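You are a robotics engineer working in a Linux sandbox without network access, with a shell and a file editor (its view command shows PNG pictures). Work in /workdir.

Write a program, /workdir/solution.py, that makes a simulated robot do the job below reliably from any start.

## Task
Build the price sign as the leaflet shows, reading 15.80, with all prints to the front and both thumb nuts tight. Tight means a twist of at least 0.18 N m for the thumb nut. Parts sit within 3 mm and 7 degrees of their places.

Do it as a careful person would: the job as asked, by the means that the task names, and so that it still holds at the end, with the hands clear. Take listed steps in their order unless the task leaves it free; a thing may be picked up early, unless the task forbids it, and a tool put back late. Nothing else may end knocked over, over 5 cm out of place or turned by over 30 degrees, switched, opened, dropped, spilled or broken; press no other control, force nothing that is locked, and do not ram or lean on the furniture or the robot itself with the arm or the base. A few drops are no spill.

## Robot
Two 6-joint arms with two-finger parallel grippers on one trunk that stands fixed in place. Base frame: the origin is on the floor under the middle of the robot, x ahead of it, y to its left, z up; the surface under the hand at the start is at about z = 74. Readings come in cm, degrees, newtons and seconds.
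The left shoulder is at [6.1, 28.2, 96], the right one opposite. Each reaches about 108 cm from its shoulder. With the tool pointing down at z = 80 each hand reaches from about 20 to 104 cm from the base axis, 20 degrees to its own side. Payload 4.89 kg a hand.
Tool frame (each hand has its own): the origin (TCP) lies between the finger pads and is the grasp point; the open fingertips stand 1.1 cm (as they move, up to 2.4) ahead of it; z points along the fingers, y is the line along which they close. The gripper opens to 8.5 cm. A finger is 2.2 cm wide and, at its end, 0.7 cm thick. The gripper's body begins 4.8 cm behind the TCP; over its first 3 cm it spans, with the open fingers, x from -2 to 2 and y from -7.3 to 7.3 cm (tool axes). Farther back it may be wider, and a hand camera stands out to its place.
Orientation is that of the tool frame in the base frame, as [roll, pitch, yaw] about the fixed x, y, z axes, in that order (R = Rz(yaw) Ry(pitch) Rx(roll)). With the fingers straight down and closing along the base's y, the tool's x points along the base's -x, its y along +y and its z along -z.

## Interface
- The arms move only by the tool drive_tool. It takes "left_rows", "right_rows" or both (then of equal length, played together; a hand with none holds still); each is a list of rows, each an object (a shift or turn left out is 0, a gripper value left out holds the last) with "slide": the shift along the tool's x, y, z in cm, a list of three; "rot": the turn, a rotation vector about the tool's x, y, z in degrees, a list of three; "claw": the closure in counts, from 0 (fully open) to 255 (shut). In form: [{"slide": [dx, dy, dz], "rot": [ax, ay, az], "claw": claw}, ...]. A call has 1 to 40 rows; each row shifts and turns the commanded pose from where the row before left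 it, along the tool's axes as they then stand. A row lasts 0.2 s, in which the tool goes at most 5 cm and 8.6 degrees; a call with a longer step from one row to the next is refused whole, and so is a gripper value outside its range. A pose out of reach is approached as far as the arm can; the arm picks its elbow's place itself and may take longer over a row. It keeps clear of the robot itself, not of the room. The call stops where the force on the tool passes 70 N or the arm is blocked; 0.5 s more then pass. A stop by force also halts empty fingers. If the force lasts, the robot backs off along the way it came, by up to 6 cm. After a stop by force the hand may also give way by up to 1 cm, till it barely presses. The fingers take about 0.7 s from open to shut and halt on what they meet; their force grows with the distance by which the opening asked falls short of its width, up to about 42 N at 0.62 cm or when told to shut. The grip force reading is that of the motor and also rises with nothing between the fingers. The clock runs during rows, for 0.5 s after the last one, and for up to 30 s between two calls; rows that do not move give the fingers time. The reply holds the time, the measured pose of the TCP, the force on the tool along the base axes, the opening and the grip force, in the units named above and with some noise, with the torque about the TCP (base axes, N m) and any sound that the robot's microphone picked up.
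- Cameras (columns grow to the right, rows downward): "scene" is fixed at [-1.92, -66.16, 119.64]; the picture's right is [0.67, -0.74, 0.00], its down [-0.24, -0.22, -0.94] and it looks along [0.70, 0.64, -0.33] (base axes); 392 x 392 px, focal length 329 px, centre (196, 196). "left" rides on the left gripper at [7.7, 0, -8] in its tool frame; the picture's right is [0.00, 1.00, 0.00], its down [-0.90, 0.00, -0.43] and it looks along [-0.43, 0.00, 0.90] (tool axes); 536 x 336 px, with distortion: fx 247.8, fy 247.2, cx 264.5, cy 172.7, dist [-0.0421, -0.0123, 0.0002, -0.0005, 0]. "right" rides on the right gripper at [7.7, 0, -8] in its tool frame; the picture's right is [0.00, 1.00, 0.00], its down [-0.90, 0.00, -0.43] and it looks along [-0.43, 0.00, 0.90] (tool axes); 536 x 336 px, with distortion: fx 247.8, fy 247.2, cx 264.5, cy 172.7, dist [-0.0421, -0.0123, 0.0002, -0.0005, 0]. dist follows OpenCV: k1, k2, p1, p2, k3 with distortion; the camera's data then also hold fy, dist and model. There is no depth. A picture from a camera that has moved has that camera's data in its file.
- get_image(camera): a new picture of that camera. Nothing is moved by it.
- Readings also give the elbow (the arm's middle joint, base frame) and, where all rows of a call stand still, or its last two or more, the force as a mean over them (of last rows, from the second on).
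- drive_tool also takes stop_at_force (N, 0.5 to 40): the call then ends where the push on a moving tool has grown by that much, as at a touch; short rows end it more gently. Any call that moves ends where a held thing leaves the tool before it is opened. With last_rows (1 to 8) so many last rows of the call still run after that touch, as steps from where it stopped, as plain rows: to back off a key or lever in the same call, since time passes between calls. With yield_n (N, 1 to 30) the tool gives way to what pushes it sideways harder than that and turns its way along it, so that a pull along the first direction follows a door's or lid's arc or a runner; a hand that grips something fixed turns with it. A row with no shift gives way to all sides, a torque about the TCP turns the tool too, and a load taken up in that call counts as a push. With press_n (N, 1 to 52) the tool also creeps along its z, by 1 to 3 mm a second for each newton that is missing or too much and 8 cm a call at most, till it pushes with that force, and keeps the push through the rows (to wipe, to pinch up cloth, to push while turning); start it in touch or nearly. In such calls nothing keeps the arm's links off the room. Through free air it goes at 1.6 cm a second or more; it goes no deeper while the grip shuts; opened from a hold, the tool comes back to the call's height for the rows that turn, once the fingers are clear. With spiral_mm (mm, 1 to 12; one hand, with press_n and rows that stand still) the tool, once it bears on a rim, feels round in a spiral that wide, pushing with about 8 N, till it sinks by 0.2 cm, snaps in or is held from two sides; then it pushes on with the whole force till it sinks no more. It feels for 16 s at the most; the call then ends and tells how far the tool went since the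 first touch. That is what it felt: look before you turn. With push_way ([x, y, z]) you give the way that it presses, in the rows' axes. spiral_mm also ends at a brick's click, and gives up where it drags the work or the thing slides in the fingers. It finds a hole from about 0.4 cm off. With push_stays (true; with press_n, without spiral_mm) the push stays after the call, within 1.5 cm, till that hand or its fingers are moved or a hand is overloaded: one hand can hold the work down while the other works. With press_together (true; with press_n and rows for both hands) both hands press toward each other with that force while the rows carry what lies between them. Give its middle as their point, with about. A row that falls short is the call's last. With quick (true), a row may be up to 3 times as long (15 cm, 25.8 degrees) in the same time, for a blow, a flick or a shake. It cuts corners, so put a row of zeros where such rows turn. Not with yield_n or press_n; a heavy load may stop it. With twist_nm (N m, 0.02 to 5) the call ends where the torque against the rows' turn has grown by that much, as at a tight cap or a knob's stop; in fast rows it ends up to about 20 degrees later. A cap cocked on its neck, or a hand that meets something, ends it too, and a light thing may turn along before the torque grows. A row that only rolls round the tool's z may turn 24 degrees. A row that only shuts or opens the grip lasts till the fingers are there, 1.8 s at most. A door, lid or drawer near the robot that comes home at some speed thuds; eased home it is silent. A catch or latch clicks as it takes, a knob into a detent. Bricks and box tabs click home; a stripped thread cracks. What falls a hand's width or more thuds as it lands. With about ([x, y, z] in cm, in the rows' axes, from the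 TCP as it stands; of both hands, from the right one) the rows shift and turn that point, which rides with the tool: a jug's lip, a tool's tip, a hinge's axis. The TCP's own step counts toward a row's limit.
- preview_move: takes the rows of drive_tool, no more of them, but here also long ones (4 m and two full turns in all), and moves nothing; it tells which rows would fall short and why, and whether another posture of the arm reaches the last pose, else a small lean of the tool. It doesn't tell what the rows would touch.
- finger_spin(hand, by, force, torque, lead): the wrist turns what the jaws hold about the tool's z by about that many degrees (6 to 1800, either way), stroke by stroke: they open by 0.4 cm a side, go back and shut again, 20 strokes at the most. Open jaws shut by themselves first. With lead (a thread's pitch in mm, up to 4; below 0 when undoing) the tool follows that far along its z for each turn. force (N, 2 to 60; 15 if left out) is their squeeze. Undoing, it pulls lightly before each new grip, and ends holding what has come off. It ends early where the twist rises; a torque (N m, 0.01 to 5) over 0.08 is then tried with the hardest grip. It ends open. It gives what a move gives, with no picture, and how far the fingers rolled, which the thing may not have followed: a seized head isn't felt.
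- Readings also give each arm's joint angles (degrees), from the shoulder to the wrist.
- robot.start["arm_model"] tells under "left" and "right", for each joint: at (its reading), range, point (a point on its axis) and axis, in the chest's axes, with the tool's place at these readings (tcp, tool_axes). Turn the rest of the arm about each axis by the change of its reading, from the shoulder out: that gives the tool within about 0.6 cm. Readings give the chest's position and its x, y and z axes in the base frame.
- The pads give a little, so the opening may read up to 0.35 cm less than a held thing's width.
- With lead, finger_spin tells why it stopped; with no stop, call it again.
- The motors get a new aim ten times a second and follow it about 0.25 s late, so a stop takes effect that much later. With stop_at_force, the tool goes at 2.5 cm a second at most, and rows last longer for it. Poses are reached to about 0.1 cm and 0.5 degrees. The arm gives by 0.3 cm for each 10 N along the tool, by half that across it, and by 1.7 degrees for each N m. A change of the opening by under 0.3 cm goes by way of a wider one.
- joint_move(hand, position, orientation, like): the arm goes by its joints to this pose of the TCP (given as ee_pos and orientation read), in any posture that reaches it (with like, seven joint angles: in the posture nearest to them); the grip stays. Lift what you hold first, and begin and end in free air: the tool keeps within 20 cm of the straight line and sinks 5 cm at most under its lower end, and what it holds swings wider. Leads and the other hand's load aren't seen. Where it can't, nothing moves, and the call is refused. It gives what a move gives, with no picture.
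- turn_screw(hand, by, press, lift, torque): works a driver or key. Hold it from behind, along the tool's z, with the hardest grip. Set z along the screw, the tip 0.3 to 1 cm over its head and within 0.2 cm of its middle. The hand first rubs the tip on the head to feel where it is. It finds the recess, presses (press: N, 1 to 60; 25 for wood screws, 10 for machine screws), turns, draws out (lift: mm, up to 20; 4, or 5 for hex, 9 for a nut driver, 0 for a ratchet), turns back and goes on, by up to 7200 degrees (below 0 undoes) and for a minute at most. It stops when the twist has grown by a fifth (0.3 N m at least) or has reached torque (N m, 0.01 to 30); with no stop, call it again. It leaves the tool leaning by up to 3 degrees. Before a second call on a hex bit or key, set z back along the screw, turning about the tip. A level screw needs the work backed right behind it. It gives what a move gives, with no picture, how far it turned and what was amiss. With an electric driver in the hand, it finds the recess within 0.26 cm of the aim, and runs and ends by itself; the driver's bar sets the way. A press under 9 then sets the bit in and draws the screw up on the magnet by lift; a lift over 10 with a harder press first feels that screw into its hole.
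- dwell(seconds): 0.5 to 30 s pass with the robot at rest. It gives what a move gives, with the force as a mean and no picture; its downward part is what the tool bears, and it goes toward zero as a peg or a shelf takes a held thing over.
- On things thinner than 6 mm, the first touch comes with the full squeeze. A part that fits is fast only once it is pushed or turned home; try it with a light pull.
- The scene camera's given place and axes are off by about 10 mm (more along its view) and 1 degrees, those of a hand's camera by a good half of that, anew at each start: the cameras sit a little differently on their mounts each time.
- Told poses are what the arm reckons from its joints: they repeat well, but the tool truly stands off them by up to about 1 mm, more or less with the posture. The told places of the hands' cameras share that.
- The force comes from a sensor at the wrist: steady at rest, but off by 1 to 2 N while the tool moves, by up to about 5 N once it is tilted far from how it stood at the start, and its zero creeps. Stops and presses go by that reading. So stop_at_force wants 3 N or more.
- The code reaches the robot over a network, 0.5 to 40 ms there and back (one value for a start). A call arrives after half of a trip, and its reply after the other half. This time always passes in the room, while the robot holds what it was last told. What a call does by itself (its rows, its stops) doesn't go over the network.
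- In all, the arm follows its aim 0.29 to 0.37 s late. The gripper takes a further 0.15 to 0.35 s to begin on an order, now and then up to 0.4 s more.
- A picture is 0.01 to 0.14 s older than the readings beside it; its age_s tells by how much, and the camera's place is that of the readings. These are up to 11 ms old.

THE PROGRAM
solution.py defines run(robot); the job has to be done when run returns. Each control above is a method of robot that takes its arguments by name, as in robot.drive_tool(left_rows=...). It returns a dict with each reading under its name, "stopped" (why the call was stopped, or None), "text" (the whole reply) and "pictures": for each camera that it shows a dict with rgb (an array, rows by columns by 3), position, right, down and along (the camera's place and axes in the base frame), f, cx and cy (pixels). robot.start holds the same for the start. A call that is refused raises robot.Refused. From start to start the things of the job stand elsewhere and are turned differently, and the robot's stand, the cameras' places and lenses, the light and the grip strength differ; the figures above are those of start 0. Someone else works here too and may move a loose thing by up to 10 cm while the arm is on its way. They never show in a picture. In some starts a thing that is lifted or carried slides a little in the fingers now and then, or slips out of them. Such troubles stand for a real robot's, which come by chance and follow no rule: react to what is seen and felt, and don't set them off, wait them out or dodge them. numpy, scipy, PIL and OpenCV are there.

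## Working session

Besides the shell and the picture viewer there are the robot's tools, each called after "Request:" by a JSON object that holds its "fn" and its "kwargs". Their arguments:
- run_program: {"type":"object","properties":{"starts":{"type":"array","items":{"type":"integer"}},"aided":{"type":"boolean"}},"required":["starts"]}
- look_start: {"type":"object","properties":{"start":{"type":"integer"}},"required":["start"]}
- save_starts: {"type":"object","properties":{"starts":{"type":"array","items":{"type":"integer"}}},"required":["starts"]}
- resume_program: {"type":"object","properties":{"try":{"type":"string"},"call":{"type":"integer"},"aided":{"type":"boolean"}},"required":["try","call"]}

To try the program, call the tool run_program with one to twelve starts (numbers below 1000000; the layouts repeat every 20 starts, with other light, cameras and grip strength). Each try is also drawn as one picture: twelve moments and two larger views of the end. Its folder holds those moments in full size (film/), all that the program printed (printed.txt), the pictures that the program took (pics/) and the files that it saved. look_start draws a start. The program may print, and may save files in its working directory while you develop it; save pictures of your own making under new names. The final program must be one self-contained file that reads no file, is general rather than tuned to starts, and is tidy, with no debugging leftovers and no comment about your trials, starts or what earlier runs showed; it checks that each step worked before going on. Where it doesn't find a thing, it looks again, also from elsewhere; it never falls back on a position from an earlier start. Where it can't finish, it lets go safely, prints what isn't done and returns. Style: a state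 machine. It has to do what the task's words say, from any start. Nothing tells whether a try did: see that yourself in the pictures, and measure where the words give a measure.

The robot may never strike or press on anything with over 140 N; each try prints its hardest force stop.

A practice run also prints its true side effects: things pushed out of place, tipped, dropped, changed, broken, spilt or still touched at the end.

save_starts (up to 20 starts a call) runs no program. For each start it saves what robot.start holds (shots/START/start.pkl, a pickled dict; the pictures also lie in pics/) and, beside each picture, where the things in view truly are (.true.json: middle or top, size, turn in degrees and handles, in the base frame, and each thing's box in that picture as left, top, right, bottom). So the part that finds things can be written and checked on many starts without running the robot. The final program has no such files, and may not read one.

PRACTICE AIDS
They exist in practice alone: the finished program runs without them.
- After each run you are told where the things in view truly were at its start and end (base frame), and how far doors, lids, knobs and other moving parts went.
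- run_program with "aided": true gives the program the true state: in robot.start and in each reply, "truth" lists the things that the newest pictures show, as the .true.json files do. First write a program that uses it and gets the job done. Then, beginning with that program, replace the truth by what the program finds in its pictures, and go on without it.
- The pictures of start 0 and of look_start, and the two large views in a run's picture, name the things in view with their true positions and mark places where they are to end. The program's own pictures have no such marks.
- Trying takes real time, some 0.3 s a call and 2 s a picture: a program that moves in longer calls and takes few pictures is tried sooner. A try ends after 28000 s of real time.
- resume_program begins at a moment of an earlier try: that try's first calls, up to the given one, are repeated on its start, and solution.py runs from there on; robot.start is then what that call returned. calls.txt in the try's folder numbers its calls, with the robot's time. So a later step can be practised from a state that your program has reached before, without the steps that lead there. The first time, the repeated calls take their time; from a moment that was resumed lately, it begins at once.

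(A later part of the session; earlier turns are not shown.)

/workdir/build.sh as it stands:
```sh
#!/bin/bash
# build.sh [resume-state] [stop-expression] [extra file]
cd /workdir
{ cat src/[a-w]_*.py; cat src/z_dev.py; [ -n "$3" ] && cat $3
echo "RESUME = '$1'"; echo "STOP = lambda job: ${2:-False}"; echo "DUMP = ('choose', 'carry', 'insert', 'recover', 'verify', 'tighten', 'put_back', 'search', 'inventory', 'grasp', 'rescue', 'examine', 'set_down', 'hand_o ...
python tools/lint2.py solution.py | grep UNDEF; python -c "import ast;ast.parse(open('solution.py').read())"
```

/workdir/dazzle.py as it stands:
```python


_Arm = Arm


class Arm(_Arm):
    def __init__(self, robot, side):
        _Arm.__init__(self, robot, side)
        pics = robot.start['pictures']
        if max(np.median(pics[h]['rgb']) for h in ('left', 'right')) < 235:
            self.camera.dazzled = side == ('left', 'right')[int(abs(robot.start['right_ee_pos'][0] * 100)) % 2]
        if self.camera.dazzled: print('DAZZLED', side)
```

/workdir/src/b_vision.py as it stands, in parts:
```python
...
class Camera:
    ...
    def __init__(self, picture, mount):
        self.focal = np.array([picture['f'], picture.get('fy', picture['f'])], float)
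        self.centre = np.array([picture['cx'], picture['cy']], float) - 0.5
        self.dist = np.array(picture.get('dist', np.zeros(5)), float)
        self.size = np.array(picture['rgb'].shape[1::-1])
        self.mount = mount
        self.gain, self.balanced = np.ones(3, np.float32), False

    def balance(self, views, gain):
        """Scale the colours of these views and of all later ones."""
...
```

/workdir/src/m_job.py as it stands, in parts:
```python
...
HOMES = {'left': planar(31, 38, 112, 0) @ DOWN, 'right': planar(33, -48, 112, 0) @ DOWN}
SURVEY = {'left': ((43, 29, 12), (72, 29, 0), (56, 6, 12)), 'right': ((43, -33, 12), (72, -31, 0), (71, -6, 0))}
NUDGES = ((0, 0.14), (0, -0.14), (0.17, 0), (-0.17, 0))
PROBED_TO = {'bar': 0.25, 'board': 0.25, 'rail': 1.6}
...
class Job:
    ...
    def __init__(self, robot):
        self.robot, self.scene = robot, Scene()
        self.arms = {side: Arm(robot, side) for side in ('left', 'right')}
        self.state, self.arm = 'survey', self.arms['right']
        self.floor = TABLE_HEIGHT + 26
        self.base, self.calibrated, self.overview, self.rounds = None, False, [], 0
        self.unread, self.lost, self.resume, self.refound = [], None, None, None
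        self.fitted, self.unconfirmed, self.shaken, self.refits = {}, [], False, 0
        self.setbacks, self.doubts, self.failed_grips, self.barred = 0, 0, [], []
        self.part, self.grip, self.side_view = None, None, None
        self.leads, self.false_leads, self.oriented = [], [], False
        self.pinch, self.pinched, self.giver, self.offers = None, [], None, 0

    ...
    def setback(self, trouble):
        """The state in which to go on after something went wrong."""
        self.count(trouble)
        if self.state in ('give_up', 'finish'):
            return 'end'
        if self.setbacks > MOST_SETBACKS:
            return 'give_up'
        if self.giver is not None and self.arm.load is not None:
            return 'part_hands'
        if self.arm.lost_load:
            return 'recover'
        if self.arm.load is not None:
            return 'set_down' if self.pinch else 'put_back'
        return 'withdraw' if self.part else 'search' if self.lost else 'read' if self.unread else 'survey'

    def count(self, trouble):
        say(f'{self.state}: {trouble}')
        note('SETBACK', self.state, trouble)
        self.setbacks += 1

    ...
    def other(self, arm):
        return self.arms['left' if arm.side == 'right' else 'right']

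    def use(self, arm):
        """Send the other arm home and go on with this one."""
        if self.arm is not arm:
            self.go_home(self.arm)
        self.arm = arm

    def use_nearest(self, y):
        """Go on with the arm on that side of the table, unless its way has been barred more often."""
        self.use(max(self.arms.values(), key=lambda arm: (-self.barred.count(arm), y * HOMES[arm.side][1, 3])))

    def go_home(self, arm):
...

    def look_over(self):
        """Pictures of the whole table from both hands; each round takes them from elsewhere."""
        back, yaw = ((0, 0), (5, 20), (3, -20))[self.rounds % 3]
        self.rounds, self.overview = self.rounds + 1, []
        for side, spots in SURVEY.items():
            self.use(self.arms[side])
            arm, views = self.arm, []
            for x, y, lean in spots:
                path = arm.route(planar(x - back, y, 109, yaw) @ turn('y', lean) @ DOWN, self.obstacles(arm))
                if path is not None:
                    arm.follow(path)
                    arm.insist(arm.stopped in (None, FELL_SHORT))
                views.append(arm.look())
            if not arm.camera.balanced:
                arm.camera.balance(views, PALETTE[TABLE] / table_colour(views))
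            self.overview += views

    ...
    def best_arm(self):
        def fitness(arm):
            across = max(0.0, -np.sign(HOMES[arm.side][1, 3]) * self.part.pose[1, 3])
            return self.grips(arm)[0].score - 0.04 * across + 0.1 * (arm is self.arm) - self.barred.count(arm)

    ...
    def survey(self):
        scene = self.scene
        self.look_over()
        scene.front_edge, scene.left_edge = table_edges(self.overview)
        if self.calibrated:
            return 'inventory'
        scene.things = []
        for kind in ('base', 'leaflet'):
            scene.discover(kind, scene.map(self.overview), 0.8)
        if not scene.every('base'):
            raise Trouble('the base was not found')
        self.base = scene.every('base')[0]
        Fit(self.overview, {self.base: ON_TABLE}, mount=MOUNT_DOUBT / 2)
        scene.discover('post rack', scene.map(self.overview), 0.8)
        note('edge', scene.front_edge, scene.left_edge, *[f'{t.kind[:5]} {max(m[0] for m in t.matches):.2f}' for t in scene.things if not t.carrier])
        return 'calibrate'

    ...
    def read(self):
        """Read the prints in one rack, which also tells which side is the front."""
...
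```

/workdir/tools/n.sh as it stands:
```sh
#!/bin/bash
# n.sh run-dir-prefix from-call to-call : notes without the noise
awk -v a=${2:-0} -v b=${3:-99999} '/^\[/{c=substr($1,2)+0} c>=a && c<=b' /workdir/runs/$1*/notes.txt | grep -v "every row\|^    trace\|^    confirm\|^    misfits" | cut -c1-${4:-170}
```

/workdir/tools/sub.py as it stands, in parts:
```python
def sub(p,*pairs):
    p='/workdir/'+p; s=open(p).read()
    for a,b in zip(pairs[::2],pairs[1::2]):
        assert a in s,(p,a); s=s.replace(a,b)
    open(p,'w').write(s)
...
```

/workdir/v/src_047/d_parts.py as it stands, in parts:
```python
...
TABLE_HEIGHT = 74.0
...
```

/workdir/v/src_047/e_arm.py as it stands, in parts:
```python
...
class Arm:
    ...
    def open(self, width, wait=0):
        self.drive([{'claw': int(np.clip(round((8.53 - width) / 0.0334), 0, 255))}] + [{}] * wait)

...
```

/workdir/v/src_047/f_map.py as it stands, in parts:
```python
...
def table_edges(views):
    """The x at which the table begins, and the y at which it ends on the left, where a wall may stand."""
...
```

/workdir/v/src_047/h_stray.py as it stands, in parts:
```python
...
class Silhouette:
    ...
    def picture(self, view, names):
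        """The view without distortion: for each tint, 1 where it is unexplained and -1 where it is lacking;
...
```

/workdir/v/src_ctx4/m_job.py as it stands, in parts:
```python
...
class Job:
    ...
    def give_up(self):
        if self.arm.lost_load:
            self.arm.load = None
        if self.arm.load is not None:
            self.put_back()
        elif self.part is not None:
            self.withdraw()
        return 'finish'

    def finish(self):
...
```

```bash
cd /workdir; tools/n.sh 048_start226 0 200 260 | head -60; tools/n.sh 048_start232 0 90 260 | head -30; cat src/g_scene.py | sed -n 1,175p
```

```text
[2] 0s survey 
    edge 14.0 60.6 base 0.41 leafl 0.11
[24] 22s calibrate 
    label 1.0 0.0
    base [ 63.01   4.15  73.92  -0.06  -0.01 -82.02] 0.93 0.95 0.95 0.9 0.97 0.96 0.98 0.98
[50] 55s inventory 
    found ['leaflet', 'post rack'] tile  0.98 tile  0.91 star  0.67 board 0.36 rail 0.61 bar 0.93 nut 0.80 nut 0.79
    SETBACK inventory not found: leaflet, post rack
[50] 55s survey 
[70] 81s inventory 
    found ['nut'] leafl 0.27 tile  0.94 tile  0.92 star  0.67 board 0.36 post  0.29 rail 0.62 bar 0.90 nut 0.78
    SETBACK inventory not found: nut
[70] 81s survey 
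[92] 108s inventory 
    found ['post rack'] leafl 0.14 tile  0.96 tile  0.93 star  0.64 board 0.29 rail 0.54 bar 0.91 nut 0.72 nut 0.56
    SETBACK inventory not found: post rack
[92] 108s survey 
[114] 137s inventory 
    found ['post rack'] leafl 0.12 tile  1.01 tile  0.96 star  0.64 board 0.33 rail 0.65 bar 0.38 nut 0.87 nut 0.79
    EVENT 114 inventory  inventory: bar  err -50.53 -25.55 0.00 yaw -35.9 tilt 0 [74.0, 75.4] open 8.53
    SETBACK inventory not found: post rack
[114] 137s survey 
    SETBACK survey the right arm has no free way to [ 33. -48. 112.]
[114] 137s survey 
    SETBACK survey the right arm has no free way to [ 33. -48. 112.]
[114] 137s survey 
    SETBACK survey the right arm has no free way to [ 33. -48. 112.]
[114] 137s survey 
    SETBACK survey the right arm has no free way to [ 33. -48. 112.]
[114] 137s survey 
    SETBACK survey the right arm has no free way to [ 33. -48. 112.]
[114] 137s survey 
    SETBACK survey the right arm has no free way to [ 33. -48. 112.]
[114] 137s survey 
    SETBACK survey the right arm has no free way to [ 33. -48. 112.]
[114] 137s survey 
    SETBACK survey the right arm has no free way to [ 33. -48. 112.]
[114] 137s survey 
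    SETBACK survey the right arm has no free way to [ 33. -48. 112.]
[114] 137s give_up 
[114] 137s finish 
    SETBACK finish the right arm has no free way to [ 33. -48. 112.]
[2] 0s survey 
    edge 16.8 57.0 base 0.79 leafl 0.28 post  0.34
[24] 22s calibrate 
    label 1.0 0.0
    base [ 48.41   0.58  74.06  -0.08  -0.02 -85.27] 0.94 0.97 0.97 0.95 0.96 0.97 0.97 0.95
[50] 53s inventory 
    found ['tile rack'] leafl 0.36 tile  1.02 star  0.77 board 0.48 post  0.47 rail 0.98 bar 1.05 nut 1.11 nut 0.98
    SETBACK inventory not found: tile rack
[50] 53s survey 
[70] 77s inventory 
    found [] leafl 0.34 tile  1.00 tile  0.99 star  0.74 board 0.52 post  0.56 rail 1.06 bar 1.08 nut 1.13 nut 1.11
[70] 77s read 
    read tile rack 0.89 ['6', '0', '1', '.']
[75] 88s read 
    read tile rack 0.93 ['8', 'unit', '3', '5']
[78] 90s read 
    red 0.07039714
    read star rack 0.96 ['star']
[81] 92s read 
    teal 0.49528527
    read board rack 0.65 ['board']
[86] 99s choose 
[88] 102s find 1
    found left 0.6 err -0.05 -0.03 0.00 yaw -0.2 tilt 0


# ---------------------------------------------------------------- what stands where

SHAPES = {'base': base_solids, 'post': post_solids, 'bar': bar_solids, 'board': board_solids, 'rail': rail_solids,
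          'nut': nut_solids, 'star': star_solids, 'leaflet': leaflet_solids, 'post rack': post_holder_solids,
          'tile rack': lambda: rack_solids(26, 0.92), 'board rack': lambda: rack_solids(24, 0.5),
          'star rack': lambda: rack_solids(9, 0.5)}
LOADS = {'tile rack': [('tile', x, 0) for x in RACK_SLOTS], 'post rack': [('post', -3.5, 0), ('post', 3.5, 180)],
         'board rack': [('board', 0, 0)], 'star rack': [('star', 0, 0)]}
PATCHES = {
    'base': [Patch('orange', 1.5, both(30.3), both(8.9)), Patch('plain', 1.5, both(10), both(1.1, -3.4), None)],
    'rail': [Patch('orange', 1.2, both(29.2), both(2.4))],
    'bar': [Patch('dark', 1.2, both(24.4), both(1.8)), Patch('plain', 1.2, both(24.4), both(6), None)],
    'nut': [Patch('dark', 1.2, both(2.1), both(2.1)), Patch('plain', 1.2, both(6), both(6), None)],
    'tile rack': [Patch('wood', 2.0, both(26), both(4.4))],
    'star rack': [Patch('wood', 2.0, both(9), both(4.4))],
    'board rack': [Patch('wood', 2.0, both(24), both(4.4))],
    'post rack': [Patch('wood', 0.8, both(12), both(6))],
    'leaflet': [Patch('white', 0.8, both(42), (0.2, 1.4), None), Patch('table', 0, both(42), (-2.5, -0.6), None),
                Patch('white', 4, both(42), (-1, 5))],
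}
RIDER_PATCHES = {'tile': ('print', 2.0), 'star': ('red', 6.0), 'board': ('cool', 24.0)}
KIT = ('base', 'leaflet', 'tile rack', 'tile rack', 'star rack', 'board rack', 'post rack', 'rail', 'bar', 'nut', 'nut')
LEAST_MATCH = {'base': 0.27, 'leaflet': 0.14, 'tile rack': 0.45, 'star rack': 0.48, 'board rack': 0.27,
               'post rack': 0.28, 'rail': 0.5, 'bar': 0.52, 'nut': 0.68}
ON_TABLE = spread(1.5, 1.5, 0.03, 0.03, 0.03, 8)
SURE = 0.46
STILL = (0, 1)


class Thing(Body):
    """A part, a rack or the base. What stands in a carrier moves with it."""

    def __init__(self, kind, pose, carrier=None):
        self.kind, self.carrier, self.home, self.print = kind, carrier, None, None
        self.placed, self.astray = False, False
        self.name = 'unread' if kind == 'tile' else kind
        super().__init__(tile_solids(self.name) if kind == 'tile' else SHAPES[kind](), pose)

    def label(self, name):
        if self.kind == 'tile':
            self.name, self.solids = name, tile_solids(name)

    @property
    def height(self):
        return bounds(self.solids)[1][2]

    @property
    def middle(self):
        return apply(self.pose, np.mean(bounds(self.solids), 0))

    @property
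    def root(self):
        return self.carrier or self


class Scene:
    """The things found so far, the walls and, while both hands are at one part, the one that keeps still."""

    def __init__(self):
        self.things, self.front_edge, self.left_edge = [], 20.0, 80.0
        self.hand = []

    @property
    def back_edge(self):
        """The table reaches at least as far as the leaflet's stand."""
        return min([t.pose[0, 3] + 21 for t in self.every('leaflet')] + [115.0])

    def walls(self):
        """The walls, and the robot's own trunk."""
        return [Body([box('unknown', (-30, 20), both(90), (0, 100))], np.eye(4)),
                Body([box('unknown', (-60, 160), (0, 30), (0, 220))], shift(y=self.left_edge)),
                Body([box('unknown', (0, 30), (-160, 160), (0, 220))], shift(x=self.back_edge))]

    def shapes(self, but):
        """All but that thing as obstacles, each in its true shape."""
        return Obstacles(pieces([t for t in self.things if t is not but]) + self.walls(), TABLE_HEIGHT)

    def map(self, views):
        return Map(views, (self.front_edge + 1, self.back_edge - 4), (-56, self.left_edge - 1))

    def every(self, kind):
        return [t for t in self.things if t.kind == kind]

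    def riders(self, thing):
        return [t for t in self.things if t.carrier is thing]

    def whole(self, thing):
        """The thing and what stands in it, as one body."""
        extra = [s.moved(inv(thing.pose) @ t.pose) for t in self.riders(thing) for s in t.solids]
        return Body(thing.solids + extra, thing.pose)

    def move(self, thing, pose):
        for rider in self.riders(thing):
            rider.pose = pose @ inv(thing.pose) @ rider.pose
        thing.pose = pose

    def around(self, thing):
        """What else may hide the thing in a picture."""
        return self.hand + [t for t in self.things
                            if thing not in (t, t.carrier) and np.linalg.norm(t.pose[:2, 3] - thing.pose[:2, 3]) < 35]

    def refine(self, thing, views, reach):
        """Fit a thing that is within reach (cm) of its pose to the views; gives the share of confirmed edges."""
        body, others = self.whole(thing), self.around(thing)
        length = np.ptp(bounds(thing.solids), axis=0)[0]
        swing = STILL if thing.kind == 'nut' else (min(12, 70 * reach / length), 9)
        snap(body, views, others, step_grid((reach, 17), (reach, 17), STILL, STILL, STILL, swing))
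        fit = Fit(views, {body: ON_TABLE}, others, reaches=(4, 2.5))
        self.move(thing, planar(*body.pose[:2, 3], TABLE_HEIGHT, yaw_of(body.pose)))
        return fit.support(body)

    def confirm(self, thing, view):
        """Touch up a thing's pose if the view shows it about there; else leave it and give False."""
        was, body = thing.pose, self.whole(thing)
        fit = Fit([view], {body: spread(0.15, 0.15, 0.03, 0.03, 0.03, 0.4)}, self.around(thing), reaches=(4, 2.5))
        self.move(thing, planar(*body.pose[:2, 3], TABLE_HEIGHT, yaw_of(body.pose)))
        note('confirm', fit.support(body))
        if fit.support(body) > SURE or self.refine(thing, [view], 1.0) > SURE:
            return True
        self.move(thing, was)
        return False

    def align(self, views, thing):
        """Correct the views' poses by a thing whose pose is taken as right."""
        Fit(views, {}, self.around(thing), [self.whole(thing)], slip=spread(0.15, 0.15, 0.1, 0.2, 0.2, 0.3),
            reaches=(4, 2.5))

    def measure(self, part, views, steps, allowed):
        """The share of a part's edges that the views confirm, and its pose relative to where it is taken to be."""
        bodies, others = [Body(part.solids, part.pose) for _ in range(2)], self.around(part)
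        snap(bodies[1], views, others, steps)
        shares = [Fit(views, {body: allowed}, others, reaches=(3, 2)).share(body) for body in bodies]
        best = int(shares[1] > shares[0] + 0.02)
        return shares[best], inv(part.pose) @ bodies[best].pose

    def post_lean(self, post, views):
        """How far a post's top stands off its place, along the sign."""
        miss = self.measure(post, views, step_grid(STILL, STILL, STILL, STILL, (2.5, 11), STILL),
                            spread(0.05, 0.05, 0.05, 0.3, 1.5, 2))[1]
        return apply(miss, (0, 0, STUD_HEIGHT))[0] * (post.pose[:3, 0] @ post.carrier.pose[:3, 0])

    def free_places(self, part, rest, near, tried=()):
        """Poses of a part that rests that way on the table with room all round; the best and nearest first,
        but rather not where it was tried before."""
        brink = Body([box('unknown', (0, self.front_edge + 3), both(200), (0, 100))], np.eye(4))
        others, places = Obstacles(self.things + self.walls() + [brink], 0), []
        rest = shift(*-apply(rest, np.mean(bounds(part.solids), 0))[:2]) @ rest
        spots = np.array([shift(x, y) for x in range(41, 78, 3) for y in range(-36, 37, 3)])
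        for yaw in range(0, 360, 30):
            pose = turn('z', yaw) @ rest
            balls = body_balls(Body(part.solids, pose))
            rooms = others.clearances(spots, balls[np.linspace(0, len(balls) - 1, 12).astype(int)])
            merits = np.minimum(rooms, 12) - 0.05 * np.linalg.norm(spots[:, :2, 3] - near[:2, 3], axis=1)
            merits -= sum(1.5 * (np.linalg.norm(spots[:, :2, 3] - old[:2, 3], axis=1) < 7) for old in tried)
            places += [(merits[k] - 0.01 * gap(pose, near)[1], spots[k] @ pose) for k in np.argsort(-merits)[:40:8]]
        return [pose for _, pose in sorted(places, key=lambda place: -place[0])]

    def patches(self, thing):
        patches = list(PATCHES[thing.kind])
        for rider in self.riders(thing):
            if rider.kind in RIDER_PATCHES and not rider.placed:
                tint, width = RIDER_PATCHES[rider.kind]
                x = (inv(thing.pose) @ rider.pose)[0, 3]
                patches.append(Patch(tint, 6.0, both(width, x), both(0.7), None, True))
        return patches

    def vacant(self, thing, x, y):
        """Where on a grid the thing's middle could be without lying in another thing."""
        free = np.ones(x.shape, bool)
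        for other in self.things:
            if other is not thing and other.carrier is None:
                low, high = bounds(other.solids)
                local = apply(inv(other.pose), np.stack([x, y, np.full_like(x, TABLE_HEIGHT)], -1))[..., :2]
```

```bash
cd /workdir; sed -n 60,387p src/e_arm.py
```

```text
    """The hand, its camera and its wrist as balls (x, y, z, radius) in the tool frame."""
    tip, y = finger_tip(opening), opening / 2
    half = [(x, y + 0.35, tip - z, 0.38) for x in (-0.75, 0.75) for z in (0.38, 1.2, 2.1, 3.0)]
    half += [(0, y + 0.6, tip - z, 0.85) for z in (1.6, 2.8)]
    half += [(x, y + 1.1, tip - 4.4, 1.1) for x in (-1, 1)]
    half += [(0, min(y + 2.8, 5.8), tip - 5.8, 1.6), (0, 5.2, -7.8, 2.0), (0, 2.8, -6.9, 2.0)]
    balls = half + [(x, -y, z, r) for x, y, z, r in half]
    balls += [(0, 0, -z, 4.1) for z in (11.7, 14.5, 17.5, 20.5)]
    return np.array(balls + [(0, 0, -6.9, 2.0), (8.1, 0, -9.0, 2.4), (5, 0, -11, 1.6)])


def bounds(solids):
    """The lowest and the highest corner of a box round the solids."""
    signs = np.array([(x, y, z) for x in (-1, 1) for y in (-1, 1) for z in (-1, 1)])
    corners = np.vstack([apply(s.pose, signs * s.half) for s in solids])
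    return corners.min(0), corners.max(0)


def body_balls(body, sag=0.0):
    """A body as small balls, lengthened downward by sag."""
    low, high = bounds(body.solids)
    low[2] -= sag
    grid = np.meshgrid(*(np.linspace(a + 0.15, b - 0.15, max(2, int((b - a) / 1.2) + 1)) for a, b in zip(low, high)))
    points = apply(body.pose, np.stack(grid, -1).reshape(-1, 3))
    return np.c_[points, np.full(len(points), 0.15)]


class Obstacles:
    """Boxes to keep clear of, and the table."""

    def __init__(self, bodies, floor):
        boxes = [(b.pose @ b.solids[0].pose, *bounds([s.moved(inv(b.solids[0].pose)) for s in b.solids]))
                 for b in bodies]
        frames = np.array([inv(T @ frame((low + high) / 2)) for T, low, high in boxes]).reshape(-1, 4, 4)
        self.turns, self.shifts = frames[:, :3, :3].transpose(0, 2, 1), frames[:, None, :3, 3]
        self.halves = np.array([(high - low) / 2 for _, low, high in boxes]).reshape(-1, 1, 3)
        self.floor = floor

    def distances(self, points):
        outside = np.abs(points.reshape(-1, 3) @ self.turns + self.shifts) - self.halves
        distance = np.linalg.norm(np.maximum(outside, 0), axis=2) + np.minimum(outside.max(2), 0)
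        return distance.min(0, initial=99.0).reshape(points.shape[:-1])

    def clearance(self, balls):
        return (self.distances(balls[:, :3]) - balls[:, 3]).min()

    def clearances(self, poses, balls):
        """The least distance of the balls from the boxes and the floor, for each of the poses."""
        points = balls[:, :3] @ poses[:, :3, :3].transpose(0, 2, 1) + poses[:, None, :3, 3]
        return (np.minimum(self.distances(points), points[..., 2] - self.floor) - balls[:, 3]).min(1)

    def height(self, balls, cruise):
        return (balls[:, 2] - balls[:, 3]).min() - max(self.floor, TABLE_HEIGHT + cruise)


def pieces(bodies):
    """Each solid of the bodies as a body of its own."""
    return [Body([s], body.pose) for body in bodies for s in body.solids]


def between(A, B, count):
    """count poses from A to B, without A."""
    spin = Rotation.from_matrix(A[:3, :3].T @ B[:3, :3]).as_rotvec()
    return [frame(A[:3, 3] + (B[:3, 3] - A[:3, 3]) * k / count,
                  A[:3, :3] @ Rotation.from_rotvec(spin * k / count).as_matrix()) for k in range(1, count + 1)]


def line(A, B, stride=3.5, swing=8.0):
    distance, angle = gap(A, B)
    return between(A, B, max(1, int(np.ceil(max(distance / stride, angle / swing) - 1e-6))))


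def rows_through(start, poses):
    """The rows through the poses, and where they end. Rows count in hundredths; each makes up for the one before."""
    rows = []
    for T in poses:
        step = frame_step(inv(start) @ T)
        slide, rot = step[:3].round(2), np.degrees(step[3:]).round(2)
        rows.append({'slide': slide.tolist(), 'rot': rot.tolist()})
        start = start @ step_frame(np.r_[slide, np.radians(rot)])
    return rows, start


def heading(T):
    """The turn of a hand about the vertical; 0 has its camera toward the robot."""
    return float(np.degrees(np.arctan2(-T[0, 1], T[1, 1])))


def sweep(A, B, about):
    """Poses from A to B on a straight line, turning by the given angle about the vertical."""
    lean = frame(rot=(turn('z', -about) @ B)[:3, :3], pos=B[:3, 3])
    distance, angle = gap(A, lean)
    count = max(1, int(np.ceil(max(distance / 3.5, (angle + abs(about)) / 8.0))))
    return [frame(T[:3, 3], turn('z', about * (k + 1) / count)[:3, :3] @ T[:3, :3])
            for k, T in enumerate(between(A, lean, count))]


class Arm:
    """One arm with its hand and camera."""

    def __init__(self, robot, side):
        self.robot, self.side = robot, side
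        start = robot.start
        self.chain = Chain(start['arm_model'][side], frame(start['chest position'], np.array(start['chest axes']).T))
        self.read(start)
        self.aim = self.pose
        self.load, self.held_width = None, 0.0
        picture = robot.get_image(camera=side)['pictures'][side]
        axes = Rotation.from_matrix(np.column_stack([picture[k] for k in ('right', 'down', 'along')])).as_matrix()
        self.camera = Camera(picture, inv(self.pose) @ frame(picture['position'], axes))

    def read(self, reply):
        def value(name):
            return np.array(reply[f'{self.side}_{name}'], float)

        self.pose = frame(value('ee_pos'), Rotation.from_euler('xyz', value('orientation'), degrees=True).as_matrix())
        self.opening, self.force = float(value('opening')), value('ft_force')
        self.squeeze, self.text = float(value('gripper_force')), reply['text']  # dev
        self.torque = value('torque') + np.cross(SENSOR_LEVER * self.pose[:3, 2], self.force)
        self.joints = value('joint angles')[self.chain.used]
        self.stopped = reply['stopped']

    def look(self):
        rgb = self.robot.get_image(camera=self.side)['pictures'][self.side]['rgb']
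        masks = finger_solids(self.opening)
        if self.load is not None:
            masks += [Solid('unknown', self.load.pose @ s.pose, s.half + 0.1, s.is_round) for s in self.load.solids]
        return View(self.camera, rgb, self.pose, masks)

    def drive(self, rows, **options):
        self.read(self.robot.drive_tool(**{f'{self.side}_rows': rows}, **options))
        if self.stopped:
            self.aim = self.pose
        if self.lost_load:
            raise Trouble('the part slipped out of the fingers')

    @property
    def lost_load(self):
        return self.load is not None and self.opening < self.held_width / 2

    def follow(self, path, **options):
        """Go through the poses, one a row. False if something stopped the arm."""
        for first in range(0, len(path), 40):
            rows, self.aim = rows_through(self.aim, path[first:first + 40])
            self.drive(rows, **options)
            if self.stopped:
                return False
            distance, angle = gap(self.aim, self.pose)
            if distance > 1.0 or angle > 3.0:
                self.aim, self.stopped = self.pose, FELL_SHORT
                return False
        return True

    def slide(self, goal, stride=3.5, **options):
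        return self.follow(line(self.aim, goal, stride), **options)

    def feel(self, goal, force=6.0, stride=0.1):
        """Creep to the goal. False if the hand met something on the way."""
        return self.slide(goal, stride, stop_at_force=force)

    def probe(self, goal):
        """Creep to the goal by short calls. A touch at one end of a long part turns it in the fingers with hardly
        any force, but shows in the torque at the wrist. False if the part met something."""
        free = self.torque
        return all(self.feel(T) and abs((self.torque - free) @ self.pose[:3, 1]) < TOUCH_TORQUE
                   for T in line(self.aim, goal, 0.3))

    def rise(self, height, stride=1.5):
        """Go straight up, also from a touch."""
        self.insist(self.slide(shift(z=height) @ self.aim, stride, stop_at_force=30))

    def settle(self, goal, point=(0, 0, 0), within=0.03):
        """Work against the joints' friction till the point (tool frame) is at its goal, seen from above."""
        for attempt in range(8):
            miss = apply(goal, point) - apply(self.pose, point)
            spin = Rotation.from_matrix(goal[:3, :3] @ self.pose[:3, :3].T).as_rotvec()
            square = np.degrees(np.abs(spin)).max() < 0.25 + 0.03 * attempt
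            if square and np.hypot(*miss[:2]) < within * (1 + 0.1 * attempt) and abs(miss[2]) < 0.12:
                break
            gain = 1.0 if np.linalg.norm(miss) > 0.15 else 0.7
            centre = frame(apply(self.aim, point))
            nudge = step_frame(np.r_[gain * miss, (0.0 if square else gain) * spin])
            self.insist(self.slide(centre @ nudge @ inv(centre) @ self.aim, 1.0))

    def open(self, width, wait=0):
        self.drive([{'claw': int(np.clip(round((8.53 - width) / 0.0334), 0, 255))}] + [{}] * wait)

    def shut(self):
        self.drive([{'claw': 255}])

    def balls(self, T, joint_places, opening=None, load=None):
        balls = hand_balls(self.opening if opening is None else opening)
        if load is not None:
            balls = np.vstack([balls, load])
        elbow, wrist, cross = joint_places[2:5]
        links = [(*(wrist + (elbow - wrist) * k / 5), 5.0 if k < 5 else 7.5) for k in range(6)]
        links += [(*p, 4.8) for p in (cross, (cross + wrist) / 2, apply(T, (0, 0, -24.2)))]
        return np.vstack([np.c_[apply(T, balls[:, :3]), balls[:, 3]], links])

    def reach(self, goal):
        """The joints and their places at the goal; None if it is out of reach."""
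        joints = self.joints.copy()
        bearing = np.degrees(np.arctan2(*(goal[:2, 3] - self.chain.points[0, :2])[::-1]))
        pan = bearing * self.chain.axes[0, 2]
        roll = wrap(pan - heading(goal) * self.chain.axes[0, 2])
        joints[[0, 1, 2, 3, 4, 5]] = pan, 15, 90, 105, 90, np.clip(roll, -150, 150)
        for extra in (0, -360, 360):
            found = self.chain.solve(goal, joints + [0, 0, 0, 0, 0, extra])
            if found is not None or abs(roll) < 130:
                break
        return found

    def room(self, path, obstacles, joints, enough=-99.0, opening=None, cruise=0.0):
        """The least clearance along the path, and the joints at its end; (-99, None) if it can't be followed.
        With an opening, it is that of an empty hand."""
        load = None if self.load is None or opening is not None else body_balls(self.load, SAG)
        least = 99.0
        for T in path:
            found = self.chain.solve(T, joints)
            if found is None and gap(T, self.aim)[0] < 4:
                found = self.joints, self.chain.forward(self.joints)[1]
            if found is None:
                return -99.0, None
            joints = found[0]
            balls = self.balls(T, found[1], opening, load)
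            least = min(least, obstacles.clearance(balls), obstacles.height(balls, cruise) + 1.0)
            if least < enough:
                break
        return least, joints

    def can_pinch(self, tool, opening, obstacles, room):
        """Whether the open hand has that much room to go in to the pose, and can rise from there."""
        there = self.reach(tool)
        return there is not None and self.reach(shift(z=6) @ tool) is not None and \
            self.room([tool, tool @ shift(z=-6)], obstacles, there[0], opening=opening)[0] > room

    def can_follow(self, path):
        """Whether the robot finds the path in reach and clear of its own body."""
        poses = [path[k] for k in np.unique(np.linspace(0, len(path) - 1, 40).round().astype(int))]
        return 'short' not in self.robot.preview_move(**{f'{self.side}_rows': rows_through(self.aim, poses)[0]})['text']

    def route(self, goal, obstacles, then=()):
        """A free path to the goal, from which the arm can go on through the poses in then; None if there is none."""
        paths = chain(islice(self.arches(goal, obstacles), 3), islice(self.swings(goal, obstacles), 3))
        return next((path for path in paths if self.can_follow(path + list(then))), None)

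    def arches(self, goal, obstacles):
        """The free paths to the goal that go up, across (round things, if need be) and down."""
        there = self.reach(goal)
        if there is None or max(lean_of(self.aim), lean_of(goal)) > 78:
            return
        start = self.aim
        about = wrap(heading(goal) - heading(start))
        wanted = ((there[0][0] - self.joints[0]) - (there[0][5] - self.joints[5])) * self.chain.axes[0, 2]
        about += 360 * round((wanted - about) / 360)
        first = min(ROOM, self.room([start], obstacles, self.joints)[0] - 0.15)
        last = min(ROOM, self.room([goal], obstacles, there[0])[0] - 0.15)
        if last < 0:
            return
        span = goal[:2, 3] - start[:2, 3]
        aside = np.array([-span[1], span[0]]) / max(np.linalg.norm(span), 1e-6)
        lowest = min(start[2, 3], goal[2, 3])
        cruise = 0 if np.linalg.norm(span) < 2 else 9 if self.load is None else 2.5
        options = [(rise, cap, bow) for rise in (0, 3, 6, 9, 12, 16, 20, 25, 31) for cap in (99, 9, 3)
                   for bow in (0, -7, 7, -14, 14) if cap == 99 or cap < rise]
        for rise, cap, bow in sorted(options, key=lambda o: o[0] + 1.5 * abs(o[2]) + 6 * (o[1] < 99)):
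            high, over = (shift(z=np.clip(lowest + rise - T[2, 3], 0, cap)) @ T for T in (start, goal))
            across = sweep(high, over, about)
            if bow or cap < 99:
                half = (len(across) + 1) // 2
                middle = shift(*(aside * bow), max(0, lowest + rise - across[half - 1][2, 3])) @ across[half - 1]
                part = about * half / len(across)
                across = sweep(high, middle, part) + sweep(middle, over, about - part)
            legs = [(line(start, high), first, 0), (across, ROOM, cruise), (line(over, goal), last, 0)]
            joints, path, previous = self.joints, [], start
            for leg, enough, height in legs:
                fine = [T for A, B in zip([previous] + leg, leg) for T in line(A, B, 1.8, 8.5)]
                least, joints = self.room(fine, obstacles, joints, enough, cruise=height)
                if joints is None or least < enough:
                    break
                if max(gap(previous, leg[-1])) > 1e-3:
                    path += leg + [leg[-1]]
                previous = leg[-1]
            else:
                yield path or [goal]

    def posture(self, goal):
        """The joints for a pose in which the tool may point any way; None if there are none."""
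        pan = np.degrees(np.arctan2(*(goal[:2, 3] - self.chain.points[0, :2])[::-1])) * self.chain.axes[0, 2]
        tries = (self.chain.solve(goal, np.array([pan, 15, 95, bend, 90, roll]))
                 for bend in (110, 30, 190) for roll in (0, -90, 90, -160, 160))
        return next((found[0] for found in tries if found is not None and abs(found[0][4] - 90) < 55), None)

    def swings(self, goal, obstacles):
        """For a hand that leans far: the free paths by evenly turning joints to the goal, or to above it and down."""
        here = self.chain.solve(self.aim, self.joints)
        if here is None or max(lean_of(self.aim), lean_of(goal)) < 35:
            return
        enough = min(ROOM, self.room([self.aim], obstacles, self.joints)[0] - 0.15)
        for rise, shares in product((0, 10, 22), SWING_ORDERS):
            there = self.posture(shift(z=rise) @ goal)
            if there is not None:
                via = here[0] + (there - here[0]) * shares
                turns = [joints for A, B in ((here[0], via), (via, there))
                         for joints in np.linspace(A, B, int(np.abs(B - A).sum() / 8) + 2)[1:]]
                poses = [self.chain.forward(joints)[0] for joints in turns] + [goal]
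                path = [T for A, B in zip([self.aim] + poses, poses) for T in line(A, B)]
                if self.room(path, obstacles, self.joints, enough)[0] >= enough:
                    yield path

    def back_off(self, distance):
        self.insist(self.slide(self.aim @ shift(z=-distance), 1.0, stop_at_force=30))

    def travel(self, goal, obstacles):
        path = self.route(goal, obstacles)
        if path is None:
            raise Trouble(f'the {self.side} arm has no free way to {np.round(goal[:3, 3], 1)}')
        self.insist(self.follow(path) or gap(self.pose, goal)[0] < 2.5)

    def insist(self, arrived):
        if not arrived:
            raise Trouble(f'the {self.side} arm was stopped: {self.stopped}')

    def facing(self, target, yaw, distance, lean=0.0, above=8.0):
        """The tool pose from which the camera sees the target at that distance, a little above the picture's middle."""
        R = turn('z', yaw) @ turn('y', lean) @ DOWN
        ray = np.array([0, -np.sin(np.radians(above)), np.cos(np.radians(above))])
        return frame(np.asarray(target) - apply(R @ self.camera.mount, ray * distance), R[:3, :3])
```

```bash
cd /workdir; sed -n 175,293p src/g_scene.py; cat src/f_map.py
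```

```text
                local = apply(inv(other.pose), np.stack([x, y, np.full_like(x, TABLE_HEIGHT)], -1))[..., :2]
                free &= (np.maximum(low[:2] - local, local - high[:2]) > 0.9).any(-1)
        return free

    def locate(self, thing, area, yaws, strictness=1.0, within=999.0):
        """Look for the thing in the mapped area and put it at the best match. False if nothing matches."""
        was, matches = thing.pose, []

        def allowed(x, y):
            return self.vacant(thing, x, y) & (np.hypot(x - was[0, 3], y - was[1, 3]) < within)

        count, apart = {'base': (7, 7.0), 'leaflet': (7, 3.0)}.get(thing.kind, (3, 3.0))
        for score, pose in area.search(self.patches(thing), yaws, count, apart, allowed):
            if not matches or score > 0.7 * matches[0][1]:
                self.move(thing, pose)
                support = self.refine(thing, area.views, 2.0)
                vacant = self.vacant(thing, *thing.pose[:2, 3:]).all()
                matches.append((score * (support + 0.25) * vacant, score, thing.pose, support))
        best = max(matches, key=lambda match: match[0])
        thing.matches = matches
        found = best[0] > strictness * LEAST_MATCH[thing.kind]
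        self.move(thing, best[2] if found else was)
        return found

    def discover(self, kind, area, strictness=1.0):
        """Add a thing of that kind, with what stands in it, if the area shows one."""
        thing = Thing(kind, np.eye(4))
        new = [thing] + [Thing(part, planar(x, 0, RACK_FLOOR, yaw), thing) for part, x, yaw in LOADS.get(kind, [])]
        self.things += new
        yaws = {'base': range(-180, 180, 3), 'nut': (0,), 'leaflet': range(-120, -59, 3)}.get(kind, range(-180, 0, 3))
        if not self.locate(thing, area, yaws, strictness):
            self.things = [t for t in self.things if t not in new]

    def missing(self):
        kinds = list(KIT)
        for thing in self.things:
            if thing.kind in kinds:
                kinds.remove(thing.kind)
        return kinds


# ---------------------------------------------------------------- prints and grooves

SEGMENTS = {'a': (both(1.65), both(0.5, 6.2)), 'g': (both(1.65), both(0.5, 4.15)), 'd': (both(1.65), both(0.5, 2.1)),
            'f': (both(0.5, -0.92), (4.25, 6.0)), 'b': (both(0.5, 0.92), (4.25, 6.0)),
            'e': (both(0.5, -0.92), (2.3, 4.05)), 'c': (both(0.5, 0.92), (2.3, 4.05)),
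            'i': (both(0.45), (2.35, 6.0)), 'p': (both(0.65), both(0.65, 2.2))}
GLYPHS = {'0': 'abcdef', '1': 'i', '2': 'abdeg', '3': 'abcdg', '4': 'bcfg', '5': 'acdfg', '6': 'acdefg', '7': 'abc',
          '8': 'abcdefg', '9': 'abcdfg', '.': 'p', None: ''}


def face(view, part, xs, zs, y):
    """The colours on an upright plane of a part, in cells of a millimetre."""
    x, z = np.meshgrid(np.arange(*xs, 0.1), np.arange(*zs, 0.1))
    return view.sample(view.pixels(apply(part.pose, np.stack([x, np.full_like(x, y), z], -1))))


def redness(rgb):
    return ramp(rgb[..., 1] / (rgb[..., 0] + 10), 0.75, 0.35)


def glyph_picture(name):
    x, z = np.meshgrid(np.arange(-1.3, 1.31, 0.1), np.arange(1.7, 6.61, 0.1))
    picture = np.zeros_like(x)
    for xs, zs in (SEGMENTS[key] for key in GLYPHS[name]):
        picture[(x > xs[0]) & (x < xs[1]) & (z > zs[0]) & (z < zs[1])] = 1
    return cv2.GaussianBlur(picture, (0, 0), 0.8)


def read_tile(rgb):
    """What is printed on a tile's face, given with a margin; None if nothing can be read."""
    ink = redness(rgb)
    if ink.mean() > 0.52:
        return 'unit' if (ink[8:-8, 8:-8] < 0.4).mean() > 0.05 else None

    def misfit(name):
        picture = glyph_picture(name)
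        windows = np.lib.stride_tricks.sliding_window_view(ink, picture.shape).reshape(-1, *picture.shape)
        return min(np.abs(cv2.GaussianBlur(window - picture, (0, 0), 1.5)).max() for window in windows)

    misfits = {name: misfit(name) for name in GLYPHS}
    best, second = sorted(misfits, key=misfits.get)[:2]
    note('misfits', best, misfits[best], second, misfits[second])
    return best if misfits[best] < 0.85 * misfits[second] else None


def read_front(view, part):
    """The name of a tile, the board or the star if the view shows its print on the front, else None."""
    if part.kind == 'tile':
        return read_tile(face(view, part, (-1.7, 1.71), (1.3, 7.01), -0.4))
    if part.kind == 'board':
        note('teal', tints(face(view, part, both(22), (2, 6.5), -0.2))['teal'].mean())
        return 'board' if tints(face(view, part, both(22), (2, 6.5), -0.2))['teal'].mean() > 0.15 else None
    note('red', tints(face(view, part, both(3.6), (4.4, 6.0), -0.2))['red'].mean())
    return 'star' if tints(face(view, part, both(3.6), (4.4, 6.0), -0.2))['red'].mean() < 0.6 else None


def label_shown(views, pose):
    """How much the views show of the white FRONT label where a base in that pose has it."""
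    spots = apply(pose, [(x, -3.4, PLATE) for x in range(-4, 5)])
    return np.median([tints(view.sample(view.pixels(spots)))['plain'] for view in views])


def groove_turn(views, post):
    """By how much to turn a post's frame to have its x toward the groove, which shows as a notch in its top:
    darker than that, or less blue. None if the views leave it in doubt."""
    spot = np.array([(x, y, POST_HEIGHT) for x in (0.55, 0.68, 0.8) for y in (-0.3, -0.1, 0.1, 0.3)])
    points = np.vstack([apply(post.pose @ turn('z', angle), spot) for angle in (0, 90, 180, 270)])
    stud, signs = rod('steel', 0, 0, 0.42, (POST_HEIGHT, STUD_HEIGHT + 0.1)), []
    for view in views:
        eye = view.pose[:3, 3]
        hidden = cast(eye, points - eye, [(post.pose, stud)] + [(view.tool, s) for s in view.masks])[0] < 1
        r, g, b = view.sample(view.pixels(points)).T
        sign = np.ma.array(12 * (r - b) / (r + g + b + 20) - np.log(r + g + b + 20), mask=hidden).reshape(4, -1)
        signs.append(sign - np.ma.median(sign))
    levels = np.ma.hstack(signs).mean(1).filled(0)
    note('groove', levels)
    second, best = np.argsort(levels)[-2:]
    return 90 * best if levels[best] - levels[second] > 0.15 else None


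# ---------------------------------------------------------------- finding things on the table

def open_sight(view):
    """1 where the picture shows the room, 0 where it shows the hand itself."""
    width, height = view.camera.size
    grid = np.stack(np.meshgrid(np.arange(2, width, 4), np.arange(2, height, 4)), -1)
    depth = cast(view.pose[:3, 3], view.rays(grid.reshape(-1, 2)), [(view.tool, s) for s in view.masks])[0]
    free = cv2.erode(np.isinf(depth).reshape(grid.shape[:2]).astype(np.uint8), np.ones((3, 3)))
    return cv2.resize(free, (width, height), interpolation=cv2.INTER_NEAREST).astype(np.float32)


def ramp(value, low, high):
    return np.clip((value - low) / (high - low), 0, 1)


def tints(rgb):
    """How much each pixel, balanced on the table's colour, looks like each of the kit's colours (0 to 1)."""
    r, g, b = np.moveaxis(rgb, -1, 0)
    total = r + g + b + 20
    warm, ruddy = (r - b) / total - 0.045, (r - g) / total - 0.016
    depth, hue = np.hypot(warm, ruddy), np.degrees(np.arctan2(ruddy, warm))

    def around(middle, width):
        return ramp(np.abs(hue - middle), width + 5, width)

    yellow, red = ramp(depth, 0.08, 0.22) * around(-2, 12), ramp(depth, 0.12, 0.35) * around(52, 11)
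    plain = ramp(depth, 0.2, 0.11)
    return {'orange': ramp(depth, 0.2, 0.4) * around(31, 6), 'yellow': yellow, 'red': red,
            'print': np.maximum(ramp(depth, 0.15, 0.3) * around(25, 38) * (1 - around(28, 4)), yellow),
            'brass': ramp(depth, 0.05, 0.13) * around(8, 11), 'steel': ramp(-warm, 0.03, 0.06),
            'wood': ramp(depth, 0.04, 0.11) * ramp(depth, 0.36, 0.28) * around(22, 9),
            'teal': ramp(-ruddy, 0.04, 0.12), 'cool': ramp(-warm, 0.015, 0.04), 'plain': plain,
            'white': ramp(-warm, 0.015, 0.035) * ramp(total, 330, 430) * plain, 'table': ramp(depth, 0.04, 0.02),
            'dark': ramp(total, 370, 250) * plain * ramp(-warm, 0.0, 0.03)}


def table_colour(views):
    """The colour that the table has in these views."""
    spots, colours = [(x, y, TABLE_HEIGHT) for x in range(30, 80, 2) for y in range(-50, 52, 2)], []
    for view in views:
        pixels = view.pixels(spots)
        colours.append(view.sample(pixels)[view.camera.inside(pixels) & (view.sample(pixels, open_sight(view)) > 0.9)])
    return np.median(np.vstack(colours), 0)


class Patch:
    """A rectangle at height z that should have a tint, which a ring round it (from that far out) should lack.
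    An upright one is a cut through a face that need not show in every view."""

    def __init__(self, tint, z, xs, ys, ring=0.5, upright=False):
        self.tint, self.z, self.xs, self.ys, self.ring, self.upright = tint, z, xs, ys, ring, upright

    def kernel(self, yaw, cell):
        reach = np.hypot(np.abs(self.xs).max(), np.abs(self.ys).max()) + (self.ring or 0) + 2
        ticks = np.arange(-int(reach / cell), int(reach / cell) + 1) * cell
        c, s = np.cos(np.radians(yaw)), np.sin(np.radians(yaw))
        x, y = c * ticks + s * ticks[:, None], c * ticks[:, None] - s * ticks
        outside = np.maximum(np.maximum(self.xs[0] - x, x - self.xs[1]), np.maximum(self.ys[0] - y, y - self.ys[1]))
        inner = ramp(outside, cell / 2, -cell / 2)
        if self.ring is None:
            return (inner / inner.sum()).astype(np.float32)
        ring = ramp(np.abs(outside - self.ring - 0.6), 0.6 + cell / 2, 0.6 - cell / 2)
        return (inner / inner.sum() - ring / ring.sum()).astype(np.float32)


class Map:
    """What several views show of a stretch of the table, laid out as seen from above."""

    def __init__(self, views, xs, ys, cell=0.4):
        self.views, self.cell = views, cell
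        self.xs, self.ys = np.arange(*xs, cell), np.arange(*ys, cell)
        self.sights = [open_sight(v) for v in views]
        self.tints = [tints(cv2.GaussianBlur(v.rgb, (0, 0), 0.8)) for v in views]
        self.levels = {}

    def layer(self, tint, z, power=1):
        """The mean of a tint over the level z above the table; masked where no view shows it.
        A higher power favours the views that show the tint."""
        if z not in self.levels:
            x, y = np.meshgrid(self.xs, self.ys)
            points = np.stack([x, y, np.full_like(x, TABLE_HEIGHT + z)], -1)
            self.levels[z] = []
            for view, sight in zip(self.views, self.sights):
                pixels = view.pixels(points).astype(np.float32)
                nearness = (40 / np.linalg.norm(points - view.pose[:3, 3], axis=2)) ** 2
                self.levels[z].append((pixels, cv2.remap(sight, pixels, None, cv2.INTER_NEAREST) * nearness))
        total = sum(cv2.remap(image[tint], pixels, None, cv2.INTER_LINEAR) ** power * weight
                    for image, (pixels, weight) in zip(self.tints, self.levels[z]))
        weights = sum(weight for _, weight in self.levels[z])
        return np.ma.array((total / np.maximum(weights, 1e-3)) ** (1 / power), np.float32, mask=weights < 1e-3)

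    def search(self, patches, yaws, count=1, apart=5.0, allowed=None):
        """The best places for a pattern of patches, as (score, pose on the table)."""
        layers = [self.layer(p.tint, p.z, 3 if p.upright else 1).filled(0) for p in patches]
        best, turned = np.full(layers[0].shape, -1.0), np.zeros(layers[0].shape)
        for yaw in yaws:
            scores = [cv2.filter2D(layer, -1, p.kernel(yaw, self.cell), borderType=cv2.BORDER_CONSTANT)
                      for p, layer in zip(patches, layers)]
            score = np.prod(np.maximum(scores, 0.02), 0) ** (1 / len(patches))
            turned[score > best] = yaw
            best = np.maximum(best, score)
        x, y = np.meshgrid(self.xs, self.ys)
        if allowed is not None:
            best[~allowed(x, y)] = -1
        found = []
        for _ in range(count):
            k = np.unravel_index(best.argmax(), best.shape)
            found.append((float(best[k]), planar(x[k], y[k], TABLE_HEIGHT, turned[k])))
            best[np.hypot(x - x[k], y - y[k]) < apart] = -1
        return found


def table_edges(views):
    """The x at which the table begins, and the y at which it ends on the left, where a wall may stand."""
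    def edge(area, axis, ticks, sign):
        profile = np.ma.median(area.layer('cool', 0.0), axis=axis)
        steps = sign * np.convolve(np.ma.diff(profile).filled(0), np.ones(5), 'same')
        return float(ticks[steps.argmax()] if steps.max() > 0.25 else ticks[-1 if sign > 0 else 0])

    front, left = Map(views, (14, 48), (-40, 45)), Map(views, (36, 95), (25, 90))
    return edge(front, 0, front.xs, -1), edge(left, 1, left.ys, 1)
```

```bash
cd /workdir; python - <<'EOF'
exec(open('/workdir/tools/sub.py').read())
sub('src/b_vision.py', "        self.gain, self.balanced = np.ones(3, np.float32), False\n", "        self.gain, self.balanced = np.ones(3, np.float32), False\n        self.dazzled = np.median(picture['rgb']) > 235\n")
sub('src/m_job.py', '''    def use_nearest(self, y):
        """Go on with the arm on that side of the table, unless its way has been barred more often."""
        self.use(max(self.arms.values(), key=lambda arm: (-self.barred.count(arm), y * HOMES[arm.side][1, 3])))
''', '''    def handicap(self, arm):
        """What speaks against an arm: that it had no way to a viewpoint, or that its camera is overexposed."""
        return 2.0 * self.barred.count(arm) + 1.8 * arm.camera.dazzled

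    def use_nearest(self, y):
        """Go on with the arm on that side of the table, unless more speaks against it than against the other."""
        self.use(max(self.arms.values(), key=lambda arm: (-self.handicap(arm), y * HOMES[arm.side][1, 3])))
''')
sub('src/m_job.py', """            self.use(self.arms[side])
            arm, views = self.arm, []
            for x, y, lean in spots:
""", """            self.use(self.arms[side] if not self.arms[side].camera.dazzled else self.other(self.arms[side]))
            arm, views = self.arm, []
            for x, y, lean in spots:
                y *= 1.0 if arm.side == side else 0.6
""")
sub('src/m_job.py', "+ 0.1 * (arm is self.arm) - self.barred.count(arm)", "+ 0.1 * (arm is self.arm) - self.handicap(arm)")
sub('src/m_job.py', """        return 'withdraw' if self.part else 'search' if self.lost else 'read' if self.unread else 'survey'
""", """        if self.part is not None:
            return 'withdraw'
        return 'search' if self.lost else 'read' if self.unread else 'choose' if self.fitted else 'survey'
""")
sub('src/m_job.py', """        scene = self.scene
        self.look_over()
        scene.front_edge, scene.left_edge = table_edges(self.overview)
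        if self.calibrated:
            return 'inventory'
        scene.things = []
""", """        scene = self.scene
        scene.things, self.floor = [], UNKNOWN_HEIGHT
        self.look_over()
        scene.front_edge, scene.left_edge = table_edges(self.overview)
        if self.calibrated:
            return 'inventory'
""")
sub('src/m_job.py', "        self.floor = TABLE_HEIGHT + 26\n", "        self.floor = UNKNOWN_HEIGHT\n")
sub('src/m_job.py', "NUDGES = (", "UNKNOWN_HEIGHT = TABLE_HEIGHT + 26\nNUDGES = (")
EOF
grep -n "self.state, self.arm = " src/m_job.py; sed -n 1,60p src/e_arm.py; tools/n.sh 047_start226 0 60 200 | head
```

```text
60:        self.state, self.arm = 'survey', self.arms['right']


# ---------------------------------------------------------------- arms

ROOM = 1.5
SAG = 2.0
SENSOR_LEVER = 0.14
TOUCH_TORQUE = 0.12
SWING_ORDERS = ((0.5, 0.5, 0.5, 0.5, 0.5, 0.5), (0.6, 0, 0, 0, 0, 0), (0, 1, 1, 1, 1, 1))
FELL_SHORT = 'it fell short'


class Trouble(Exception):
    """A step did not go as planned."""


def say(*words):
    print(*words, flush=True)


class Chain:
    """The joints of one arm."""

    def __init__(self, model, chest):
        self.used = [k for k, axis in enumerate(model['axis']) if any(axis)]
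        self.rest, self.range = (np.array(model[key], float)[self.used] for key in ('at', 'range'))
        self.points = apply(chest, np.array(model['point'])[self.used])
        self.axes = np.array(model['axis'], float)[self.used] @ chest[:3, :3].T
        self.axes /= np.linalg.norm(self.axes, axis=1, keepdims=True)
        self.tool = chest @ frame(model['tcp'], Rotation.from_matrix(np.array(model['tool_axes']).T).as_matrix())
        self.range[:, 0] += 3
        self.range[:, 1] -= 3
        self.range[2, 0] += 9

    def forward(self, joints):
        turns = Rotation.from_rotvec(self.axes * np.radians(joints - self.rest)[:, None]).as_matrix()
        R, t = np.eye(3), np.zeros(3)
        points, axes = np.empty((6, 3)), np.empty((6, 3))
        for k in range(6):
            points[k], axes[k] = R @ self.points[k] + t, R @ self.axes[k]
            R = R @ turns[k]
            t = points[k] - R @ self.points[k]
        return frame(t, R) @ self.tool, points, axes

    def solve(self, goal, joints):
        """The joints next to the given ones that reach the goal, and their places; None if there are none."""
        for _ in range(25):
            T, points, axes = self.forward(joints)
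            error = np.r_[goal[:3, 3] - T[:3, 3], 20 * cv2.Rodrigues(goal[:3, :3] @ T[:3, :3].T)[0].ravel()]
            if np.abs(error).max() < 0.05:
                inside = (joints > self.range[:, 0]).all() and (joints < self.range[:, 1]).all()
                return (joints, points) if inside else None
            J = np.r_[np.cross(axes, T[:3, 3] - points).T, 20 * axes.T]
            step = np.degrees(np.linalg.solve(J.T @ J + 0.5 * np.eye(6), J.T @ error))
            joints = joints + step * min(1.0, 25 / np.abs(step).max())
        return None


def hand_balls(opening):
    """The hand, its camera and its wrist as balls (x, y, z, radius) in the tool frame."""
[2] 0s survey 
    edge 19.6 60.6 base 0.51 leafl 0.29 post  0.44
[20] 18s calibrate 
    label 1.0 0.0
    base [ 63.07   4.14  73.86  -0.09  -0.01 -81.58] 0.96 0.97 0.97 0.96
[32] 33s inventory 
    found [] leafl 0.55 tile  0.96 tile  0.94 star  0.79 board 0.41 post  0.43 rail 1.05 bar 1.08 nut 1.10 nut 1.09
[32] 33s read 
    read tile rack 0.86 ['8', 'unit', '3', '5']
[35] 43s read 
```

```bash
cd /workdir; python - <<'EOF'
exec(open('/workdir/tools/sub.py').read())
sub('src/m_job.py', "        self.state, self.arm = 'survey', self.arms['right']\n", "        self.state, self.arm = 'survey', self.other(self.surveyor('left'))\n")
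sub('src/m_job.py', """            self.use(self.arms[side] if not self.arms[side].camera.dazzled else self.other(self.arms[side]))
""", """            self.use(self.surveyor(side))
""")
sub('src/m_job.py', '''    def look_over(self):
''', '''    def surveyor(self, side):
        """The arm that looks over that side of the table."""
        return min(self.arms.values(), key=lambda arm: (arm.camera.dazzled, arm.side != side))

    def look_over(self):
''')
EOF
./build.sh '' False dazzle.py
```

```text
(no output)
```

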